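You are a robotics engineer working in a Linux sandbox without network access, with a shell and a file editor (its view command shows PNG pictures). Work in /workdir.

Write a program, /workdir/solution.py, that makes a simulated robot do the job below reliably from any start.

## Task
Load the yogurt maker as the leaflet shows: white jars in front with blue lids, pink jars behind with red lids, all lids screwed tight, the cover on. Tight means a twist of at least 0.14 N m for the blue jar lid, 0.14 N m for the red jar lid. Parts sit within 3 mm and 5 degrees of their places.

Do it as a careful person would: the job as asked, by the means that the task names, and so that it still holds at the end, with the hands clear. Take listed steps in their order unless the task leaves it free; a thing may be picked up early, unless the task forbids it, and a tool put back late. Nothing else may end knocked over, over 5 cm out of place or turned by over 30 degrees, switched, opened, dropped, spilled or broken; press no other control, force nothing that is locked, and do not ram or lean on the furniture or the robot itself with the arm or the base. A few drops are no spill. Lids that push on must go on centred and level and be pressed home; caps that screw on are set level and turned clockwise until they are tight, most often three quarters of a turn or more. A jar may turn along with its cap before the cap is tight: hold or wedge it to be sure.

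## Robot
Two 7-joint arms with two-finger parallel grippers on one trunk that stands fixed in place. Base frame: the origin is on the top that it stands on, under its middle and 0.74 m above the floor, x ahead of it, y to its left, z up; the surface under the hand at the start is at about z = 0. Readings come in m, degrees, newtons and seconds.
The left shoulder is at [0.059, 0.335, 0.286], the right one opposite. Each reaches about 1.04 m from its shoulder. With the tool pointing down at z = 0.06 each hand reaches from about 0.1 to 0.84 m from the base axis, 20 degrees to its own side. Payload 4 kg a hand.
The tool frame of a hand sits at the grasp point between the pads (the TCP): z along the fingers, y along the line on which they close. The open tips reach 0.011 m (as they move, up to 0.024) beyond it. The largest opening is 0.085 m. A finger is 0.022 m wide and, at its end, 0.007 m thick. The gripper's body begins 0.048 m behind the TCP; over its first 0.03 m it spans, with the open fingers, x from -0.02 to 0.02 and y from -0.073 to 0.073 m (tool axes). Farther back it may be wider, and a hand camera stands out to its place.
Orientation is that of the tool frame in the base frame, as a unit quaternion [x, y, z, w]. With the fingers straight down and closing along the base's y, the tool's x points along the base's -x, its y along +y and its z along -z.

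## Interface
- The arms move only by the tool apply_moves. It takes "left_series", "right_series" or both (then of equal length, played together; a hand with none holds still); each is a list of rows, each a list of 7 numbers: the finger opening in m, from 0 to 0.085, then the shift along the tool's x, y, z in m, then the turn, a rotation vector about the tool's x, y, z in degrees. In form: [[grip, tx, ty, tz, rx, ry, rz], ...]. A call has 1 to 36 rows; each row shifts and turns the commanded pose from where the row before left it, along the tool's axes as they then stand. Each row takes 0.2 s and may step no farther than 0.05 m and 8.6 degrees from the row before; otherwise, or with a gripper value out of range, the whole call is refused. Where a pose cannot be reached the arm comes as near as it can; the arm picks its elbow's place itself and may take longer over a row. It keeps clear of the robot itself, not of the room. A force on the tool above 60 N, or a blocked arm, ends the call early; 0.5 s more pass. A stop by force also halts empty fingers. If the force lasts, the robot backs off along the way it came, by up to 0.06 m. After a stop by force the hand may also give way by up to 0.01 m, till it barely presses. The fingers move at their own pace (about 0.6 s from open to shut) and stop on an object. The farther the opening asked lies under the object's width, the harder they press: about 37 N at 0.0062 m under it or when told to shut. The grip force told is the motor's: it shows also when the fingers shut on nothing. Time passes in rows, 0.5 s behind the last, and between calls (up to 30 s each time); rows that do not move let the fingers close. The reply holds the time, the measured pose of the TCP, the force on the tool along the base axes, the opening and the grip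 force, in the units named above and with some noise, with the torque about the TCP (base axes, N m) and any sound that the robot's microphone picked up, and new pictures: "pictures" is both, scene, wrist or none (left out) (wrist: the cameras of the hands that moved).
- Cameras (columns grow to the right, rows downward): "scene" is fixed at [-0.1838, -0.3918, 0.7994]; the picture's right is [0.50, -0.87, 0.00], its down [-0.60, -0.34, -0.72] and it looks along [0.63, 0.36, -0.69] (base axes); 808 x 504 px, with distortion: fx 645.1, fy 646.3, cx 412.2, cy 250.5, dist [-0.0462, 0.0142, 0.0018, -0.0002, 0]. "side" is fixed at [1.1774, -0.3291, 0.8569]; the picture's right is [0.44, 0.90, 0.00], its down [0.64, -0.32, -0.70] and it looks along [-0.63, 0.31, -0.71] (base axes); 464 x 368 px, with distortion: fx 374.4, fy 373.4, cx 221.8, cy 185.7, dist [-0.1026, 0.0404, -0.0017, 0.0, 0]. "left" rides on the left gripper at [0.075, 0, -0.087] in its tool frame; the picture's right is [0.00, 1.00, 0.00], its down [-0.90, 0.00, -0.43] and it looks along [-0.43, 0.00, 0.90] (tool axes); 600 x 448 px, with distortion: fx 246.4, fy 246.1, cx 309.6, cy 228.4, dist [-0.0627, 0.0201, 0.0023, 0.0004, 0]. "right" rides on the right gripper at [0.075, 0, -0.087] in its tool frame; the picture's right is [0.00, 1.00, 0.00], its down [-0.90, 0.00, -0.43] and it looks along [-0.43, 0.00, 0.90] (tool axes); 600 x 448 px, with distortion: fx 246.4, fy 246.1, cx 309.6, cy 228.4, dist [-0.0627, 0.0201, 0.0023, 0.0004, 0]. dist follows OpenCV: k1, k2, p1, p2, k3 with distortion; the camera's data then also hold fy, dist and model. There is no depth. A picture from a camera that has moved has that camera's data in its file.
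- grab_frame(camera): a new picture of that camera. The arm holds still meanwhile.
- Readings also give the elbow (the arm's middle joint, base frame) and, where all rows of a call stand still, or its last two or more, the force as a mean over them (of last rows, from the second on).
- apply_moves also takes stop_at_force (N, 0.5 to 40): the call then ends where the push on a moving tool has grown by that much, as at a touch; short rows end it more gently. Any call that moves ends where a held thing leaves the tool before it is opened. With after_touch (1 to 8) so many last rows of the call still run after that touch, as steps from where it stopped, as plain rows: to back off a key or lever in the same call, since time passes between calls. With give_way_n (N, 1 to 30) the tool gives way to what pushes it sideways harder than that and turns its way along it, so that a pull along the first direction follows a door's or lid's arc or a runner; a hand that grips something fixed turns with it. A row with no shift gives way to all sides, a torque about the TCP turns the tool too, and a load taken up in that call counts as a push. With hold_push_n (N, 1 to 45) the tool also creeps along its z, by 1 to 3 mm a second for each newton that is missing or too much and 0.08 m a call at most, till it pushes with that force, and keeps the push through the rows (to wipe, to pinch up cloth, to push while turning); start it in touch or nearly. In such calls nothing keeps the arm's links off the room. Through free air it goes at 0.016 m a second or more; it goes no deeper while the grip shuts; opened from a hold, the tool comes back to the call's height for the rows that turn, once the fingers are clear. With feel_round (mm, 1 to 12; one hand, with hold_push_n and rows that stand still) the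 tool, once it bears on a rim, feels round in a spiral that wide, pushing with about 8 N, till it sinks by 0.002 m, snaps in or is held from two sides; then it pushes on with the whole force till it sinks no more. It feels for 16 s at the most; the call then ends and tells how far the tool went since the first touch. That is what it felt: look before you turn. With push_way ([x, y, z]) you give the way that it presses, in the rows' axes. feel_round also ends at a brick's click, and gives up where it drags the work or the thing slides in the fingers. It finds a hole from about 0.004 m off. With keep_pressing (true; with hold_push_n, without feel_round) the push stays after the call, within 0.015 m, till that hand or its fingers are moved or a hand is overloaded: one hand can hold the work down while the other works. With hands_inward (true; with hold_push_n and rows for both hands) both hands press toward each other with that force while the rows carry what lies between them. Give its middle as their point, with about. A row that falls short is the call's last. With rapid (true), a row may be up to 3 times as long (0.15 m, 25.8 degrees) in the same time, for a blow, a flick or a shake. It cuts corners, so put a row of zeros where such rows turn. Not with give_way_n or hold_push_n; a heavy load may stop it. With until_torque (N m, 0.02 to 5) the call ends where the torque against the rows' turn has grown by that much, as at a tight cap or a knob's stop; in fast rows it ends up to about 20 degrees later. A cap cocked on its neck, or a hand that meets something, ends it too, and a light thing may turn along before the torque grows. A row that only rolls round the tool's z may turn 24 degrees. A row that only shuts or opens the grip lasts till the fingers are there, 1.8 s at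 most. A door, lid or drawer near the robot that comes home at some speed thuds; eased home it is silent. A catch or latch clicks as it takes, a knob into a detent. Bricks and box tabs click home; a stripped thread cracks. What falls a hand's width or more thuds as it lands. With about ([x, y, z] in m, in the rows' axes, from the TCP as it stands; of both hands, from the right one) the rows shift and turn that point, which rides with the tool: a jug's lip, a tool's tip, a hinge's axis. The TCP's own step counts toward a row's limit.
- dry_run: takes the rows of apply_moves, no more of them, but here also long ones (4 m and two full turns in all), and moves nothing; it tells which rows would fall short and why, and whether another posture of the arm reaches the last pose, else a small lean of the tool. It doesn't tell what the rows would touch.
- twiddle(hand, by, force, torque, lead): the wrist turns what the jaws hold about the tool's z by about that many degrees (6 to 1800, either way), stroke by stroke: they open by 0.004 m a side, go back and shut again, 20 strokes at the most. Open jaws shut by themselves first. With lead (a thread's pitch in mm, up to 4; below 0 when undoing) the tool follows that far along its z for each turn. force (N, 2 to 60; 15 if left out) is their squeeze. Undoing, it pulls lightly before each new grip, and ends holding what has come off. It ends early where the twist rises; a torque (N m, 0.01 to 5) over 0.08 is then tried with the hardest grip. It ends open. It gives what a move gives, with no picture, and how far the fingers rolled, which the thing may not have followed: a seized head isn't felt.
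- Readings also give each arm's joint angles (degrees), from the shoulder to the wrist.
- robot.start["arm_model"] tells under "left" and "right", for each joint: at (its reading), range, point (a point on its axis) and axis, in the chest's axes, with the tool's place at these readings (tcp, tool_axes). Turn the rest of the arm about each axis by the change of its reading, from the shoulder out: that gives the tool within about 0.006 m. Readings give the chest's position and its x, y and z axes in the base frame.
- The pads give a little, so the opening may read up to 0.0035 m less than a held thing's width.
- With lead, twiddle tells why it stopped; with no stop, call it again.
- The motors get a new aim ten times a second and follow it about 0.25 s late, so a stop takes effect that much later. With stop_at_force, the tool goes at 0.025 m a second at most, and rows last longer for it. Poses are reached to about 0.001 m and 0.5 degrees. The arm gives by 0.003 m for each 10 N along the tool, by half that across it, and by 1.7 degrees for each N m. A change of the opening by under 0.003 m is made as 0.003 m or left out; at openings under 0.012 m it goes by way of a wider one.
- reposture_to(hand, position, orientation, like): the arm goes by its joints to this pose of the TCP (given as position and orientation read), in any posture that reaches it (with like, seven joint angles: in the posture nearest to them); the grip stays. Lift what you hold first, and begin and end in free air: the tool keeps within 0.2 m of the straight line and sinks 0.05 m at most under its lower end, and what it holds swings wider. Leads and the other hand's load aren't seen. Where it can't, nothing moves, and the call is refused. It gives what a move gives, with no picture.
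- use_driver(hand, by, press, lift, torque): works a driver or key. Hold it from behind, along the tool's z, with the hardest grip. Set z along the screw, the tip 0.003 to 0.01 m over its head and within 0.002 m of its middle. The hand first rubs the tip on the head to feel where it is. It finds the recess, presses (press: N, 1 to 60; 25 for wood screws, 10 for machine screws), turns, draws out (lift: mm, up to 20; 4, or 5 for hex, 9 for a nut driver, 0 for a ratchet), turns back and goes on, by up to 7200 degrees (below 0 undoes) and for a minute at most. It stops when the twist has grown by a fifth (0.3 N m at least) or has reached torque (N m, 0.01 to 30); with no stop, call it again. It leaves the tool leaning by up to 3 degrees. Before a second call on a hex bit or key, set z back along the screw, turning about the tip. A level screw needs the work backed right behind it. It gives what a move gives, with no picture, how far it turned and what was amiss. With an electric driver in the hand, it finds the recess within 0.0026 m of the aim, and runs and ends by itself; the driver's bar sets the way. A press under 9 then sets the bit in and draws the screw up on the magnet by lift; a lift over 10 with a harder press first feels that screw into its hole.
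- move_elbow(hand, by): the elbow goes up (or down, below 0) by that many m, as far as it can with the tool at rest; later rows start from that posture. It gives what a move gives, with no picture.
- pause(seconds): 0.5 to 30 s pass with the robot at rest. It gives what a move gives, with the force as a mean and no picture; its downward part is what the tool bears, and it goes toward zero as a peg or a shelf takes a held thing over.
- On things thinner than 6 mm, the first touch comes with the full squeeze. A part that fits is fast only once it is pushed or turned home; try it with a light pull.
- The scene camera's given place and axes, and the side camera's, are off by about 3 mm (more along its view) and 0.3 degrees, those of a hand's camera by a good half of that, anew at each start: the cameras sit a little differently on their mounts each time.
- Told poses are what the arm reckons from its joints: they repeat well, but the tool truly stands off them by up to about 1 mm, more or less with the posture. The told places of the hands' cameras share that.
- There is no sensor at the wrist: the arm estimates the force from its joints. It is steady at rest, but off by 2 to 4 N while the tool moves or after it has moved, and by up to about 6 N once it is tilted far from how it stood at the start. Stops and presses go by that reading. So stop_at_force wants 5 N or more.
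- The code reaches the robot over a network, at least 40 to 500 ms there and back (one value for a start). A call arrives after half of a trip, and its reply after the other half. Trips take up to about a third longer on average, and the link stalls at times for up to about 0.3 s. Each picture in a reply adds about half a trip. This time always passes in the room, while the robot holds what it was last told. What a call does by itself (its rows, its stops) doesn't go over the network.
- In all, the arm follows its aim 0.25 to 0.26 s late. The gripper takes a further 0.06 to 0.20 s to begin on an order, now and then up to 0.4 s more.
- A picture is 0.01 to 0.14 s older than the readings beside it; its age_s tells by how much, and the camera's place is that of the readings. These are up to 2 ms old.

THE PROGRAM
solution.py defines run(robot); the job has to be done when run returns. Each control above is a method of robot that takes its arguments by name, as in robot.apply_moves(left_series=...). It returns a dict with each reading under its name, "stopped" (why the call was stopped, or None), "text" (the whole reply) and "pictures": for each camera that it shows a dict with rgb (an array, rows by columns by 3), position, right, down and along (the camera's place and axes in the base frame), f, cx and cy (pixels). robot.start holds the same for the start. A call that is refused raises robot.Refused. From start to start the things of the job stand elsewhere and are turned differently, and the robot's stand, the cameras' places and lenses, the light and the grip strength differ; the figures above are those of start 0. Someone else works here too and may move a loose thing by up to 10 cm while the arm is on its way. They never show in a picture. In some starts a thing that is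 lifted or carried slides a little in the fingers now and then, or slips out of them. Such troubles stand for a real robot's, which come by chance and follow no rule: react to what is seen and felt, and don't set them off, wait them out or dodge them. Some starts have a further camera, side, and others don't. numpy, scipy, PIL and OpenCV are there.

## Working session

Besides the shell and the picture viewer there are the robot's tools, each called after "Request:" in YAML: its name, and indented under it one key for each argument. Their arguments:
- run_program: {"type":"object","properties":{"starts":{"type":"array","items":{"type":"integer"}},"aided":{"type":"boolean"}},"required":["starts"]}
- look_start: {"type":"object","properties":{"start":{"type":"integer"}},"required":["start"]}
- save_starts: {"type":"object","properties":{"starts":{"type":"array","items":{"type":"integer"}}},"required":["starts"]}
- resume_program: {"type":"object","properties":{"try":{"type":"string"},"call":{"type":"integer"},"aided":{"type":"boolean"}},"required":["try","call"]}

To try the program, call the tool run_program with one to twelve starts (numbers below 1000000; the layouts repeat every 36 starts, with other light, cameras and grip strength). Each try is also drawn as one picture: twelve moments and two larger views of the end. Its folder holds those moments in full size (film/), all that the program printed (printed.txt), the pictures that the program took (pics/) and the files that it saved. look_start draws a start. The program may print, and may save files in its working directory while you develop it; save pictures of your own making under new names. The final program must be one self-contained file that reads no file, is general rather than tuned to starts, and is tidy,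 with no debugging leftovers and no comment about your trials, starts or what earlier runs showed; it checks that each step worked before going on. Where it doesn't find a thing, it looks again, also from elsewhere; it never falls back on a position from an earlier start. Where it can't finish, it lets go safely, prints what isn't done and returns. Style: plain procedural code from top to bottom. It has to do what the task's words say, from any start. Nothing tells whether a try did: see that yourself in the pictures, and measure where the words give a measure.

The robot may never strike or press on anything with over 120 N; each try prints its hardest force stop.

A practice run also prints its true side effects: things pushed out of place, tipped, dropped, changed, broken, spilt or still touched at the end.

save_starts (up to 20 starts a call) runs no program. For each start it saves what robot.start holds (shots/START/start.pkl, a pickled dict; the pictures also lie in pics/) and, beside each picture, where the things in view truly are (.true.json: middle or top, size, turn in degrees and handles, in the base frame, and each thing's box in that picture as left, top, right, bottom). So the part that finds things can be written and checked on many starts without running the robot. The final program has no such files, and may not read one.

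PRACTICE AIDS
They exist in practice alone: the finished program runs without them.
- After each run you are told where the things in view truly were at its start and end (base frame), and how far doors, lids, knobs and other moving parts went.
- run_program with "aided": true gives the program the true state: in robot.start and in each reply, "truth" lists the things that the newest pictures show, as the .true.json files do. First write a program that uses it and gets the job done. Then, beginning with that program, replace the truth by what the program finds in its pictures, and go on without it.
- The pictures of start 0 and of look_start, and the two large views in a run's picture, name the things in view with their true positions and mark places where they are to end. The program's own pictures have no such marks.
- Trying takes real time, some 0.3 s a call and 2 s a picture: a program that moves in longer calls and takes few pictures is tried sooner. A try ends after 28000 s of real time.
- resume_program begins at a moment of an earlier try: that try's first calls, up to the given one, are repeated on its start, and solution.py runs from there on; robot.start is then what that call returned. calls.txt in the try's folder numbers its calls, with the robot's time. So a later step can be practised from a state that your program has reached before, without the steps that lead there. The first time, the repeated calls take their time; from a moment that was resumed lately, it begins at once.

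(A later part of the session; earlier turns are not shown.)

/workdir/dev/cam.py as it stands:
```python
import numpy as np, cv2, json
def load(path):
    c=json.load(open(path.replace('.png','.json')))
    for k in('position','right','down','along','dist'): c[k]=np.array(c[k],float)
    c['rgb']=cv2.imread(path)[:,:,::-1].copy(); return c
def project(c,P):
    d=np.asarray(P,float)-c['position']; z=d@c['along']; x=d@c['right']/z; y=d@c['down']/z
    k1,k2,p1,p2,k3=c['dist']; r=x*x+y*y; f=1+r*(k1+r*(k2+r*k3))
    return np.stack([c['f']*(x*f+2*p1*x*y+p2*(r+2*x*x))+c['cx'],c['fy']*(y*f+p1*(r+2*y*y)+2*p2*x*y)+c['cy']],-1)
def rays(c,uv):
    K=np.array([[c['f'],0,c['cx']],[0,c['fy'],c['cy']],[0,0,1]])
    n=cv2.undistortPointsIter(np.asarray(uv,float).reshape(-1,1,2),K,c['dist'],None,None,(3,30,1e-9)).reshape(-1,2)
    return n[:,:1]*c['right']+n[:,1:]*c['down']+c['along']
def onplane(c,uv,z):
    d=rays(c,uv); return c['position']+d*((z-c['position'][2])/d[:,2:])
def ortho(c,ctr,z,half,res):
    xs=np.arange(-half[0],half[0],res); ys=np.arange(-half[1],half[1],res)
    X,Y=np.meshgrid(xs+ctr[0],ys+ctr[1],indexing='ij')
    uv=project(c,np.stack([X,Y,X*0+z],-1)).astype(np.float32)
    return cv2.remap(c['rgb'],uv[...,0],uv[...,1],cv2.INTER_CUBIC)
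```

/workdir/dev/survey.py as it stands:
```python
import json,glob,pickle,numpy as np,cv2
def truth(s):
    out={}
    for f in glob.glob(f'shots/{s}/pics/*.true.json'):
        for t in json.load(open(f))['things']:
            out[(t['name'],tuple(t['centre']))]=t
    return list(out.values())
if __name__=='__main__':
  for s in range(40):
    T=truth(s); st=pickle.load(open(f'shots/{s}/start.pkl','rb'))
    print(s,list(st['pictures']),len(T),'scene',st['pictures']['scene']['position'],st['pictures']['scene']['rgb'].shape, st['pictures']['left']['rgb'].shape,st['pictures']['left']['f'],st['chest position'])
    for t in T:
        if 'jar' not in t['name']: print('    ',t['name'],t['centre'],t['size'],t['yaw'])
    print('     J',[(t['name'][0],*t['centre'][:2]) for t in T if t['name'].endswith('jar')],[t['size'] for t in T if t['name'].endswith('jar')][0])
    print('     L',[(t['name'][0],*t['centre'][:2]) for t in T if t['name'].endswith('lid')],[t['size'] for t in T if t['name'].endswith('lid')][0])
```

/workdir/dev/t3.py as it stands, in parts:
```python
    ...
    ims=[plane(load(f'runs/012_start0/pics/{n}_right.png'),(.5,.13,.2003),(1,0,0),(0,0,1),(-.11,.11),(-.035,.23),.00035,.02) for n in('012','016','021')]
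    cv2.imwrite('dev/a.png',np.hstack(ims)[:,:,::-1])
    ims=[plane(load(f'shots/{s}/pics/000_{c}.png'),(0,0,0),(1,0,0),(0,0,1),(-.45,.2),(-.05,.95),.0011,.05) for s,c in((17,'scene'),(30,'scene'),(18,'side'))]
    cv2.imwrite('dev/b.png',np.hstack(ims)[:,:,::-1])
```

```bash
cd /workdir; cat > dev/t4.py <<'E'
import sys,os,pickle; sys.path.insert(0,'dev')
from cam import *
from survey import truth
rows={}
for s in sorted(map(int,os.listdir('shots'))):
    T=truth(s)
    for cam in('scene','side','left','right'):
        f=f'shots/{s}/pics/000_{cam}.png'
        if not os.path.exists(f): print('no',f); continue
        c=load(f); im=cv2.blur(c['rgb'].astype(np.float32),(3,3))
        vis={tuple(t['centre']) for t in json.load(open(f.replace('.png','.true.json')))['things']}
        def put(k,P):
            u,v=project(c,P)
            if 3<u<im.shape[1]-3 and 3<v<(im.shape[0]-3 if cam in('scene','side') else 255): rows.setdefault(k,[]).append(im[int(v),int(u)])
        for t in T:
            if tuple(t['centre']) not in vis: continue
            x,y,z=t['centre']; a=np.radians(t['yaw']); ex=np.array([np.cos(a),np.sin(a),0]); ey=np.array([-ex[1],ex[0],0]); o=np.array([x,y,0])
            if 'lid' in t['name']: put(t['name'],[x,y,.014]); put('table',[x+.04,y-.03,0])
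            elif 'jar' in t['name']: put(t['name'],[x,y,.045]); put(t['name']+' low',[x,y,.012])
            elif 'base' in t['name']: put('deck',o+ex*.038+[0,0,.048]); put('well',o+ey*.038+[0,0,.048]); put('rim',o+ex*.128+[0,0,.053])
            elif 'cover' in t['name']: put('handle',[x,y,.074]); put('cover',o+ex*.07+[0,0,.056])
            else: put('leaflet',o+ex*.15+ey*.08+[0,0,.245])
for k,v in rows.items():
    v=np.array(v)+4; L=np.log(v); q=[3,10,50,90,97]
    print(f'{k:22} n={len(v):4} lum',np.percentile(v.mean(1),q).round(),'r-g',np.percentile(L[:,0]-L[:,1],q).round(2),'b-g',np.percentile(L[:,2]-L[:,1],q).round(2))
ims=[]
for s in(0,5,10,15,18,14,25,31,17,29,32,30):
    parts=[ortho(load(f'shots/{s}/pics/000_{c}.png'),(.45,-.2),0,(.85,.9),.004) for c in('scene','side')]
    g=[(p[...,1].astype(int)-p[...,0]) for p in parts]
    im=np.where((g[0]>=g[1])[...,None],parts[0],parts[1]).astype(np.uint8)[::-1,::-1].copy()
    for y in np.arange(-1,.7,.1): cv2.line(im,(int((.7-y)/.004),0),(int((.7-y)/.004),8 if round(y*10)%5 else 999),(255,255,0))
    for x in np.arange(-.4,1.3,.1): cv2.line(im,(0,int((1.3-x)/.004)),(8 if round(x*10)%5 else 999,int((1.3-x)/.004)),(255,255,0))
    cv2.putText(im,str(s),(15,35),0,1,(255,255,0),2); ims.append(im)
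cv2.imwrite('dev/a.png',np.vstack([np.hstack(ims[i:i+4]) for i in(0,4,8)])[:,:,::-1])
E
python3 dev/t4.py
```

```text
deck                   n= 194 lum [170. 194. 217. 236. 250.] r-g [-0.    0.01  0.04  0.08  0.1 ] b-g [-0.14 -0.11 -0.07 -0.04 -0.02]
well                   n= 200 lum [ 39.  60.  95. 123. 141.] r-g [0.04 0.07 0.13 0.19 0.21] b-g [-0.28 -0.24 -0.16 -0.09 -0.05]
rim                    n= 170 lum [ 47.  58.  82. 135. 195.] r-g [-0.24 -0.2  -0.12  0.04  0.07] b-g [-0.19 -0.08  0.11  0.28  0.33]
white yogurt jar       n= 556 lum [173. 184. 214. 247. 255.] r-g [-0.04 -0.02  0.02  0.07  0.09] b-g [-0.16 -0.12 -0.07 -0.03 -0.  ]
white yogurt jar low   n= 567 lum [113. 125. 176. 228. 245.] r-g [-0.04 -0.02  0.02  0.08  0.11] b-g [-0.26 -0.22 -0.13 -0.04 -0.02]
pink yogurt jar        n= 542 lum [137. 150. 180. 211. 225.] r-g [0.11 0.17 0.26 0.36 0.43] b-g [-0.12 -0.08 -0.02  0.02  0.04]
pink yogurt jar low    n= 563 lum [ 86.  99. 140. 194. 219.] r-g [0.13 0.19 0.3  0.38 0.42] b-g [-0.17 -0.14 -0.06  0.01  0.04]
handle                 n= 129 lum [ 50.  59.  74.  98. 145.] r-g [-0.35 -0.31 -0.22 -0.1   0.02] b-g [0.06 0.13 0.31 0.38 0.4 ]
cover                  n= 129 lum [ 58.  94. 112. 128. 143.] r-g [-0.12 -0.11 -0.06  0.    0.05] b-g [-0.15 -0.12 -0.05  0.02  0.07]
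blue jar lid           n= 532 lum [ 69.  79. 102. 130. 149.] r-g [-0.46 -0.44 -0.37 -0.23 -0.11] b-g [0.22 0.32 0.41 0.46 0.48]
table                  n=1037 lum [ 56.  75. 109. 137. 157.] r-g [-0.19 -0.16 -0.11 -0.04  0.09] b-g [-0.36 -0.33 -0.27 -0.19 -0.01]
red jar lid            n= 517 lum [ 64.  76.  97. 123. 149.] r-g [0.5  0.93 1.3  1.44 1.49] b-g [-0.25 -0.21 -0.14 -0.06 -0.03]
leaflet                n= 116 lum [ 21.  35. 135. 212. 223.] r-g [-0.09 -0.02  0.04  0.1   0.19] b-g [-0.59 -0.33 -0.15 -0.04  0.02]
```

View /workdir/dev/a.png

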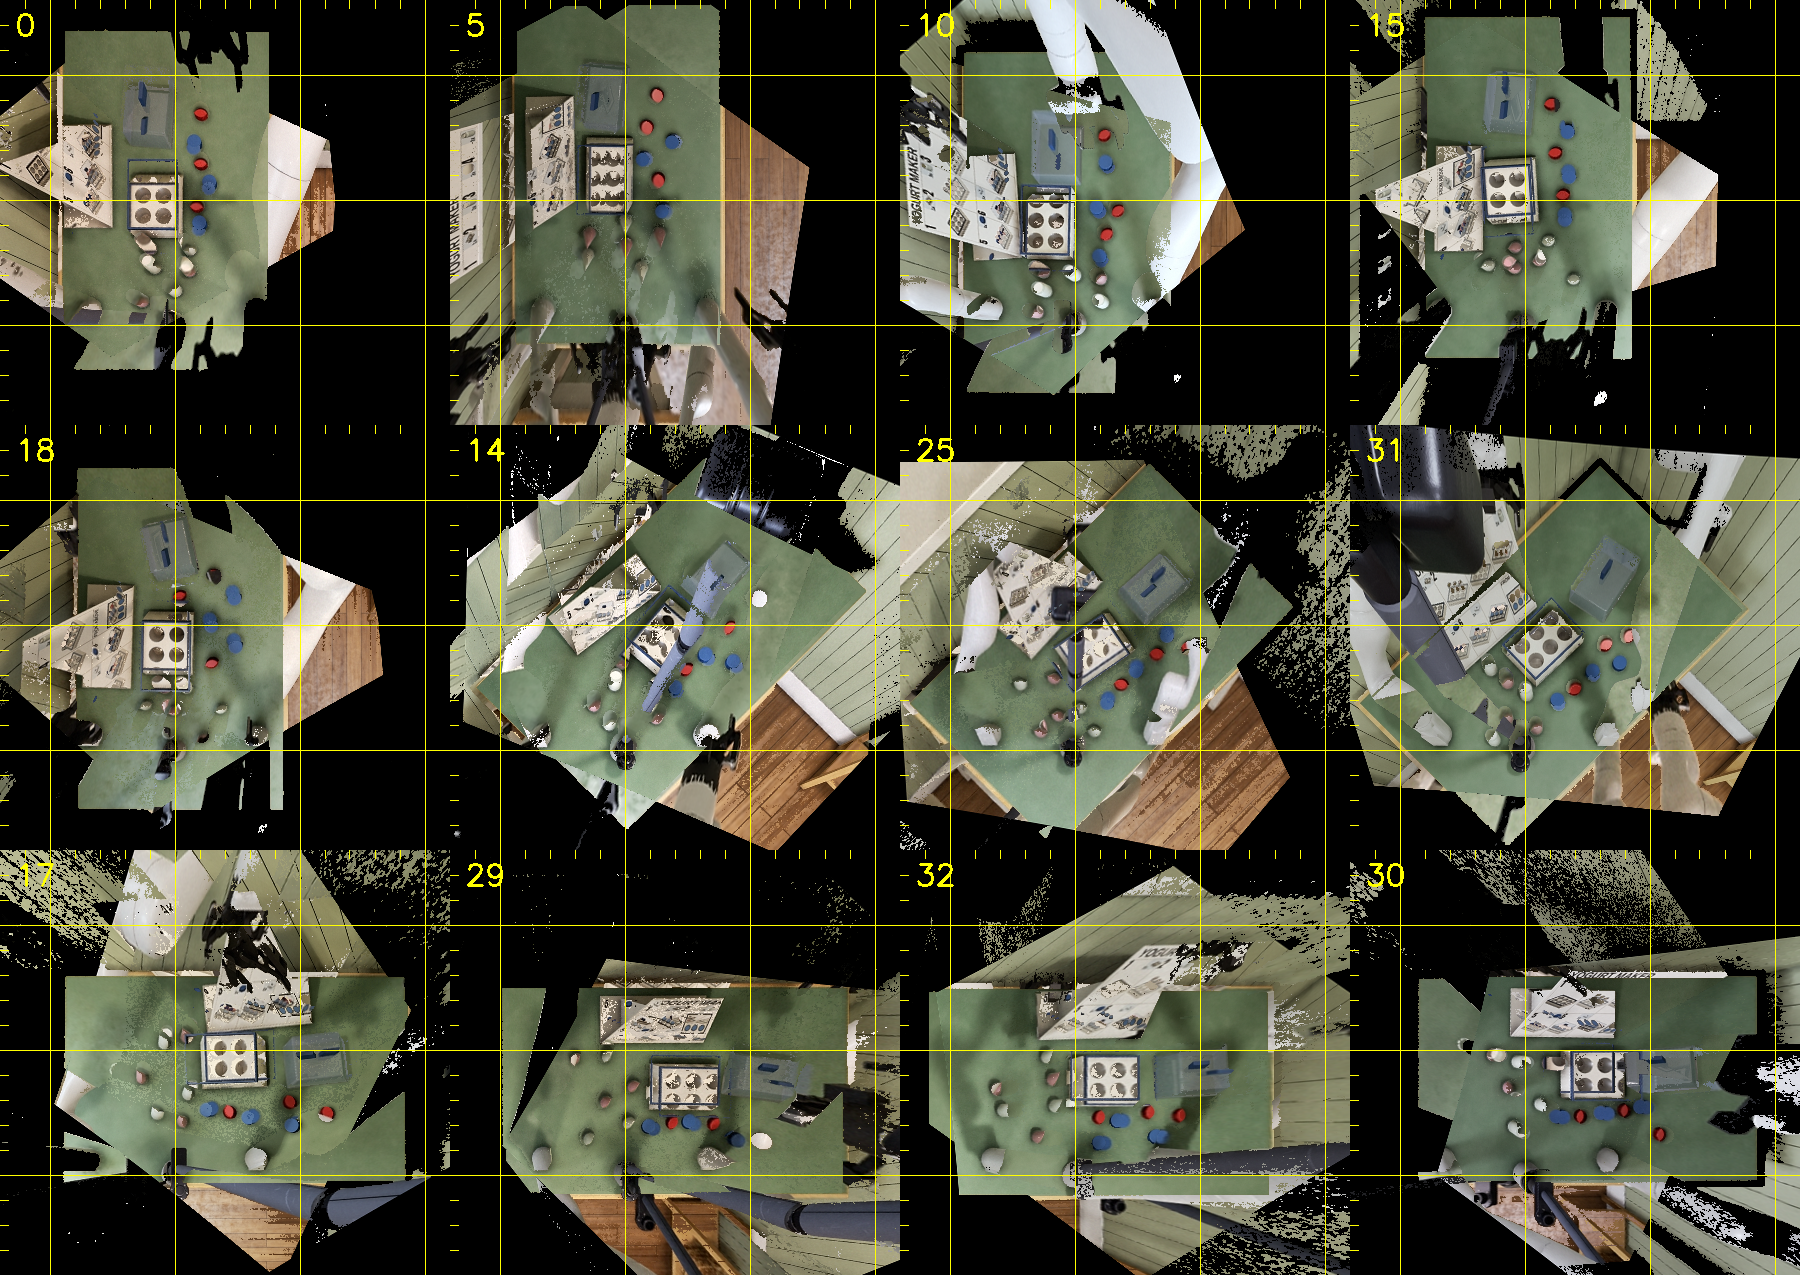

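```bash
cd /workdir; ls; ls dev runs shots | head -150; cat dev/lib0.py dev/cam.py dev/survey.py dev/mont.py dev/t2.py
```

```text
dev
pics
runs
shots
solution.py
start0
dev:
a.png
b.png
cam.py
leaf.png
lib0.py
m0.png
m1.png
m2.png
m3.png
mont.py
survey.py
t1.py
t2.py
t3.py
t4.py

runs:
002_start1
004_start35
005_start0
006_start0
007_start0
008_start0
009_start0
010_start0
011_start0
012_start0

shots:
0
1
10
101
102
103
104
105
106
107
108
109
11
110
111
112
113
114
115
116
12
13
14
143
15
16
17
179
18
19
2
20
21
215
22
23
24
25
26
27
28
29
3
30
31
32
33
34
35
36
37
38
39
4
5
6
7
71
8
9
import numpy as np, cv2, pickle, time
from scipy.spatial.transform import Rotation as Rot
DOWN=np.diag([-1.,1.,-1.])
def Rz(a): return Rot.from_euler('z',a,degrees=True).as_matrix()
def Ry(a): return Rot.from_euler('y',a,degrees=True).as_matrix()
def Rx(a): return Rot.from_euler('x',a,degrees=True).as_matrix()
S={}
def note(r):
    S['last']=r; return r
def pose(h):
    r=S['last']; return np.array(r[h+'_position']),Rot.from_quat(r[h+'_orientation']).as_matrix()
def rows_to(p0,R0,p1,R1,g,step=0.04,turn=8.0):
    rv=Rot.from_matrix(R0.T@R1).as_rotvec(degrees=True)
    n=max(1,int(np.ceil(max(np.linalg.norm(p1-p0)/step,np.linalg.norm(rv)/turn))))
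    rows=[];R=R0
    for i in range(n):
        rows.append([g,*(R.T@(p1-p0)/n),*(rv/n)]); R=R@Rot.from_rotvec(rv/n,degrees=True).as_matrix()
    return [[float(x) for x in r] for r in rows]
def go(h,p,R=None,g=None,step=0.04,turn=8.0,rest=0,**k):
    p0,R0=S['cmd'][h]
    if g is None: g=S['g'][h]
    S['g'][h]=g
    R=R0 if R is None else R
    p=p0 if p is None else np.array(p,float)
    rows=rows_to(p0,R0,p,R,g,step,turn)+[[g,0,0,0,0,0,0]]*rest
    for i in range(0,len(rows),36):
        r=note(S['robot'].apply_moves(**{h+'_series':rows[i:i+36]},**k))
        if r['stopped']: break
    S['cmd'][h]=pose(h) if r['stopped'] else (p,R)
    return r
def sync(h): S['cmd'][h]=pose(h)
def extra(r):
    return [l[:150] for l in r['text'].split('\n') if not l.startswith(('left','right_','right joints','chest','time','stopped'))]
def brief(h,tag=''):
    r=S['last']; p,R=pose(h)
    print(tag,'t',r['time'],'p',np.round(p,4),'z',np.round(R[:2,2],3),'yaw %.1f'%np.degrees(np.arctan2(-R[1,0],-R[0,0])),'F',r[h+'_wrist_force'],'T',r[h+'_torque'],'g',r[h+'_grip_width'],r[h+'_grip_force'],'q7',r[h+'_joint angles'][6],'stop',(r['stopped'] or '')[:140],extra(r))
def init(robot):
    S['robot']=robot; S['last']=robot.start; S['g']={h:min(.085,robot.start[h+'_grip_width']) for h in('left','right')}
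    S['cmd']={h:pose(h) for h in('left','right')}
def snap(h):
    r=S['robot'].grab_frame(camera=h); return r
def tell(r,near,rad=0.04):
    for t in r.get('truth',[]):
        if np.hypot(t['centre'][0]-near[0],t['centre'][1]-near[1])<rad: print('    ',t['name'],t['centre'],t['yaw'],t['tilt'],t['foot_top_z'])
def avg(h,n=12):
    T=[];F=[]
    for i in range(n):
        r=note(S['robot'].pause(seconds=0.5)); T.append(r[h+'_torque']); F.append(r[h+'_wrist_force'])
    T=np.array(T); print('   avg F',np.round(np.mean(F,0),1),'T',np.round(T.mean(0),3),'sd',np.round(T.std(0),3),'Tz',T[:,2].tolist())
import numpy as np, cv2, json
def load(path):
    c=json.load(open(path.replace('.png','.json')))
    for k in('position','right','down','along','dist'): c[k]=np.array(c[k],float)
    c['rgb']=cv2.imread(path)[:,:,::-1].copy(); return c
def project(c,P):
    d=np.asarray(P,float)-c['position']; z=d@c['along']; x=d@c['right']/z; y=d@c['down']/z
    k1,k2,p1,p2,k3=c['dist']; r=x*x+y*y; f=1+r*(k1+r*(k2+r*k3))
    return np.stack([c['f']*(x*f+2*p1*x*y+p2*(r+2*x*x))+c['cx'],c['fy']*(y*f+p1*(r+2*y*y)+2*p2*x*y)+c['cy']],-1)
def rays(c,uv):
    K=np.array([[c['f'],0,c['cx']],[0,c['fy'],c['cy']],[0,0,1]])
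    n=cv2.undistortPointsIter(np.asarray(uv,float).reshape(-1,1,2),K,c['dist'],None,None,(3,30,1e-9)).reshape(-1,2)
    return n[:,:1]*c['right']+n[:,1:]*c['down']+c['along']
def onplane(c,uv,z):
    d=rays(c,uv); return c['position']+d*((z-c['position'][2])/d[:,2:])
def ortho(c,ctr,z,half,res):
    xs=np.arange(-half[0],half[0],res); ys=np.arange(-half[1],half[1],res)
    X,Y=np.meshgrid(xs+ctr[0],ys+ctr[1],indexing='ij')
    uv=project(c,np.stack([X,Y,X*0+z],-1)).astype(np.float32)
    return cv2.remap(c['rgb'],uv[...,0],uv[...,1],cv2.INTER_CUBIC)
import json,glob,pickle,numpy as np,cv2
def truth(s):
    out={}
    for f in glob.glob(f'shots/{s}/pics/*.true.json'):
        for t in json.load(open(f))['things']:
            out[(t['name'],tuple(t['centre']))]=t
    return list(out.values())
if __name__=='__main__':
  for s in range(40):
    T=truth(s); st=pickle.load(open(f'shots/{s}/start.pkl','rb'))
    print(s,list(st['pictures']),len(T),'scene',st['pictures']['scene']['position'],st['pictures']['scene']['rgb'].shape, st['pictures']['left']['rgb'].shape,st['pictures']['left']['f'],st['chest position'])
    for t in T:
        if 'jar' not in t['name']: print('    ',t['name'],t['centre'],t['size'],t['yaw'])
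    print('     J',[(t['name'][0],*t['centre'][:2]) for t in T if t['name'].endswith('jar')],[t['size'] for t in T if t['name'].endswith('jar')][0])
    print('     L',[(t['name'][0],*t['centre'][:2]) for t in T if t['name'].endswith('lid')],[t['size'] for t in T if t['name'].endswith('lid')][0])
import sys,glob,cv2,numpy as np
def mont(files,out,cols=4,scale=1.0,crop=None):
    ims=[]
    for f in files:
        im=cv2.imread(f)
        if crop: im=im[crop[1]:crop[3],crop[0]:crop[2]]
        im=cv2.resize(im,None,fx=scale,fy=scale,interpolation=cv2.INTER_CUBIC if scale>1 else cv2.INTER_AREA)
        cv2.putText(im,f.split('/')[-1][:-4],(3,16),0,.55,(0,255,255),2); ims.append(im)
    H=max(i.shape[0] for i in ims);W=max(i.shape[1] for i in ims)
    ims=[cv2.copyMakeBorder(i,0,H-i.shape[0],0,W-i.shape[1],0) for i in ims]
    while len(ims)%cols: ims.append(ims[0]*0)
    cv2.imwrite(out,np.vstack([np.hstack(ims[i:i+cols]) for i in range(0,len(ims),cols)]))
if __name__=='__main__':
    cols=int(sys.argv[1]);scale=float(sys.argv[2]); crop=None if sys.argv[3]=='-' else eval(sys.argv[3])
    mont(sys.argv[4:],'/workdir/dev/a.png',cols,scale,crop)
import json,pickle,numpy as np
from scipy.spatial.transform import Rotation as Rot
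st=pickle.load(open('shots/0/start.pkl','rb')); M=st['arm_model']; ch=np.array(st['chest position'])
def fk(h,q):
    m=M[h]; R=np.eye(3); t=np.zeros(3); pts=[];ax=[]
    for a,p,d in zip(np.array(m['axis']),np.array(m['point'])+ch,np.radians(np.array(q)-m['at'])):
        pts.append(R@p+t); ax.append(R@a); Q=Rot.from_rotvec(a/np.linalg.norm(a)*d).as_matrix(); t=t+R@(p-Q@p); R=R@Q
    return R@(np.array(m['tcp'])+ch)+t,R@np.array(m['tool_axes']).T,np.array(pts),np.array(ax)
def ik(h,q,p,Rt,W):
    for i in range(6):
        p0,R0,pts,ax=fk(h,q); e=np.r_[p-p0,Rot.from_matrix(Rt@R0.T).as_rotvec()]
        J=np.vstack([np.cross(ax,p0-pts).T,ax.T]); q=q+np.degrees(W*(J.T@np.linalg.solve((J*W)@J.T+1e-5*np.eye(6),e)))
    return q
L=json.load(open('runs/011_start0/iklog.json'))
for a,b in zip(L,L[1:]):
    h=b['h']; p,R,pts,ax=fk(h,b['q'])
    s=f"{h[0]} {b['tag']:6} p{b['p']} q{b['q']} e{b['e']} fkerr {np.round((p-b['p'])*1000,1)}"
    if b['tag']=='m':
        q=np.array(a['q']); R0=Rot.from_quat(a['o']); rv=(R0.inv()*Rot.from_quat(b['o'])).as_rotvec()
        for t in np.linspace(0,1,15)[1:]:
            q=ik(h,q,np.array(a['p'])*(1-t)+t*np.array(b['p']),(R0*Rot.from_rotvec(rv*t)).as_matrix(),np.ones(7))
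        s+=f"\n        pinv diff {np.round(q-b['q'],1)}"
    print(s)
for h in M:
    p,R,pts,ax=fk(h,[0]*7); print(h,np.round(p,4),np.round(R,3),np.round(pts,4),np.round(ax,3))
```

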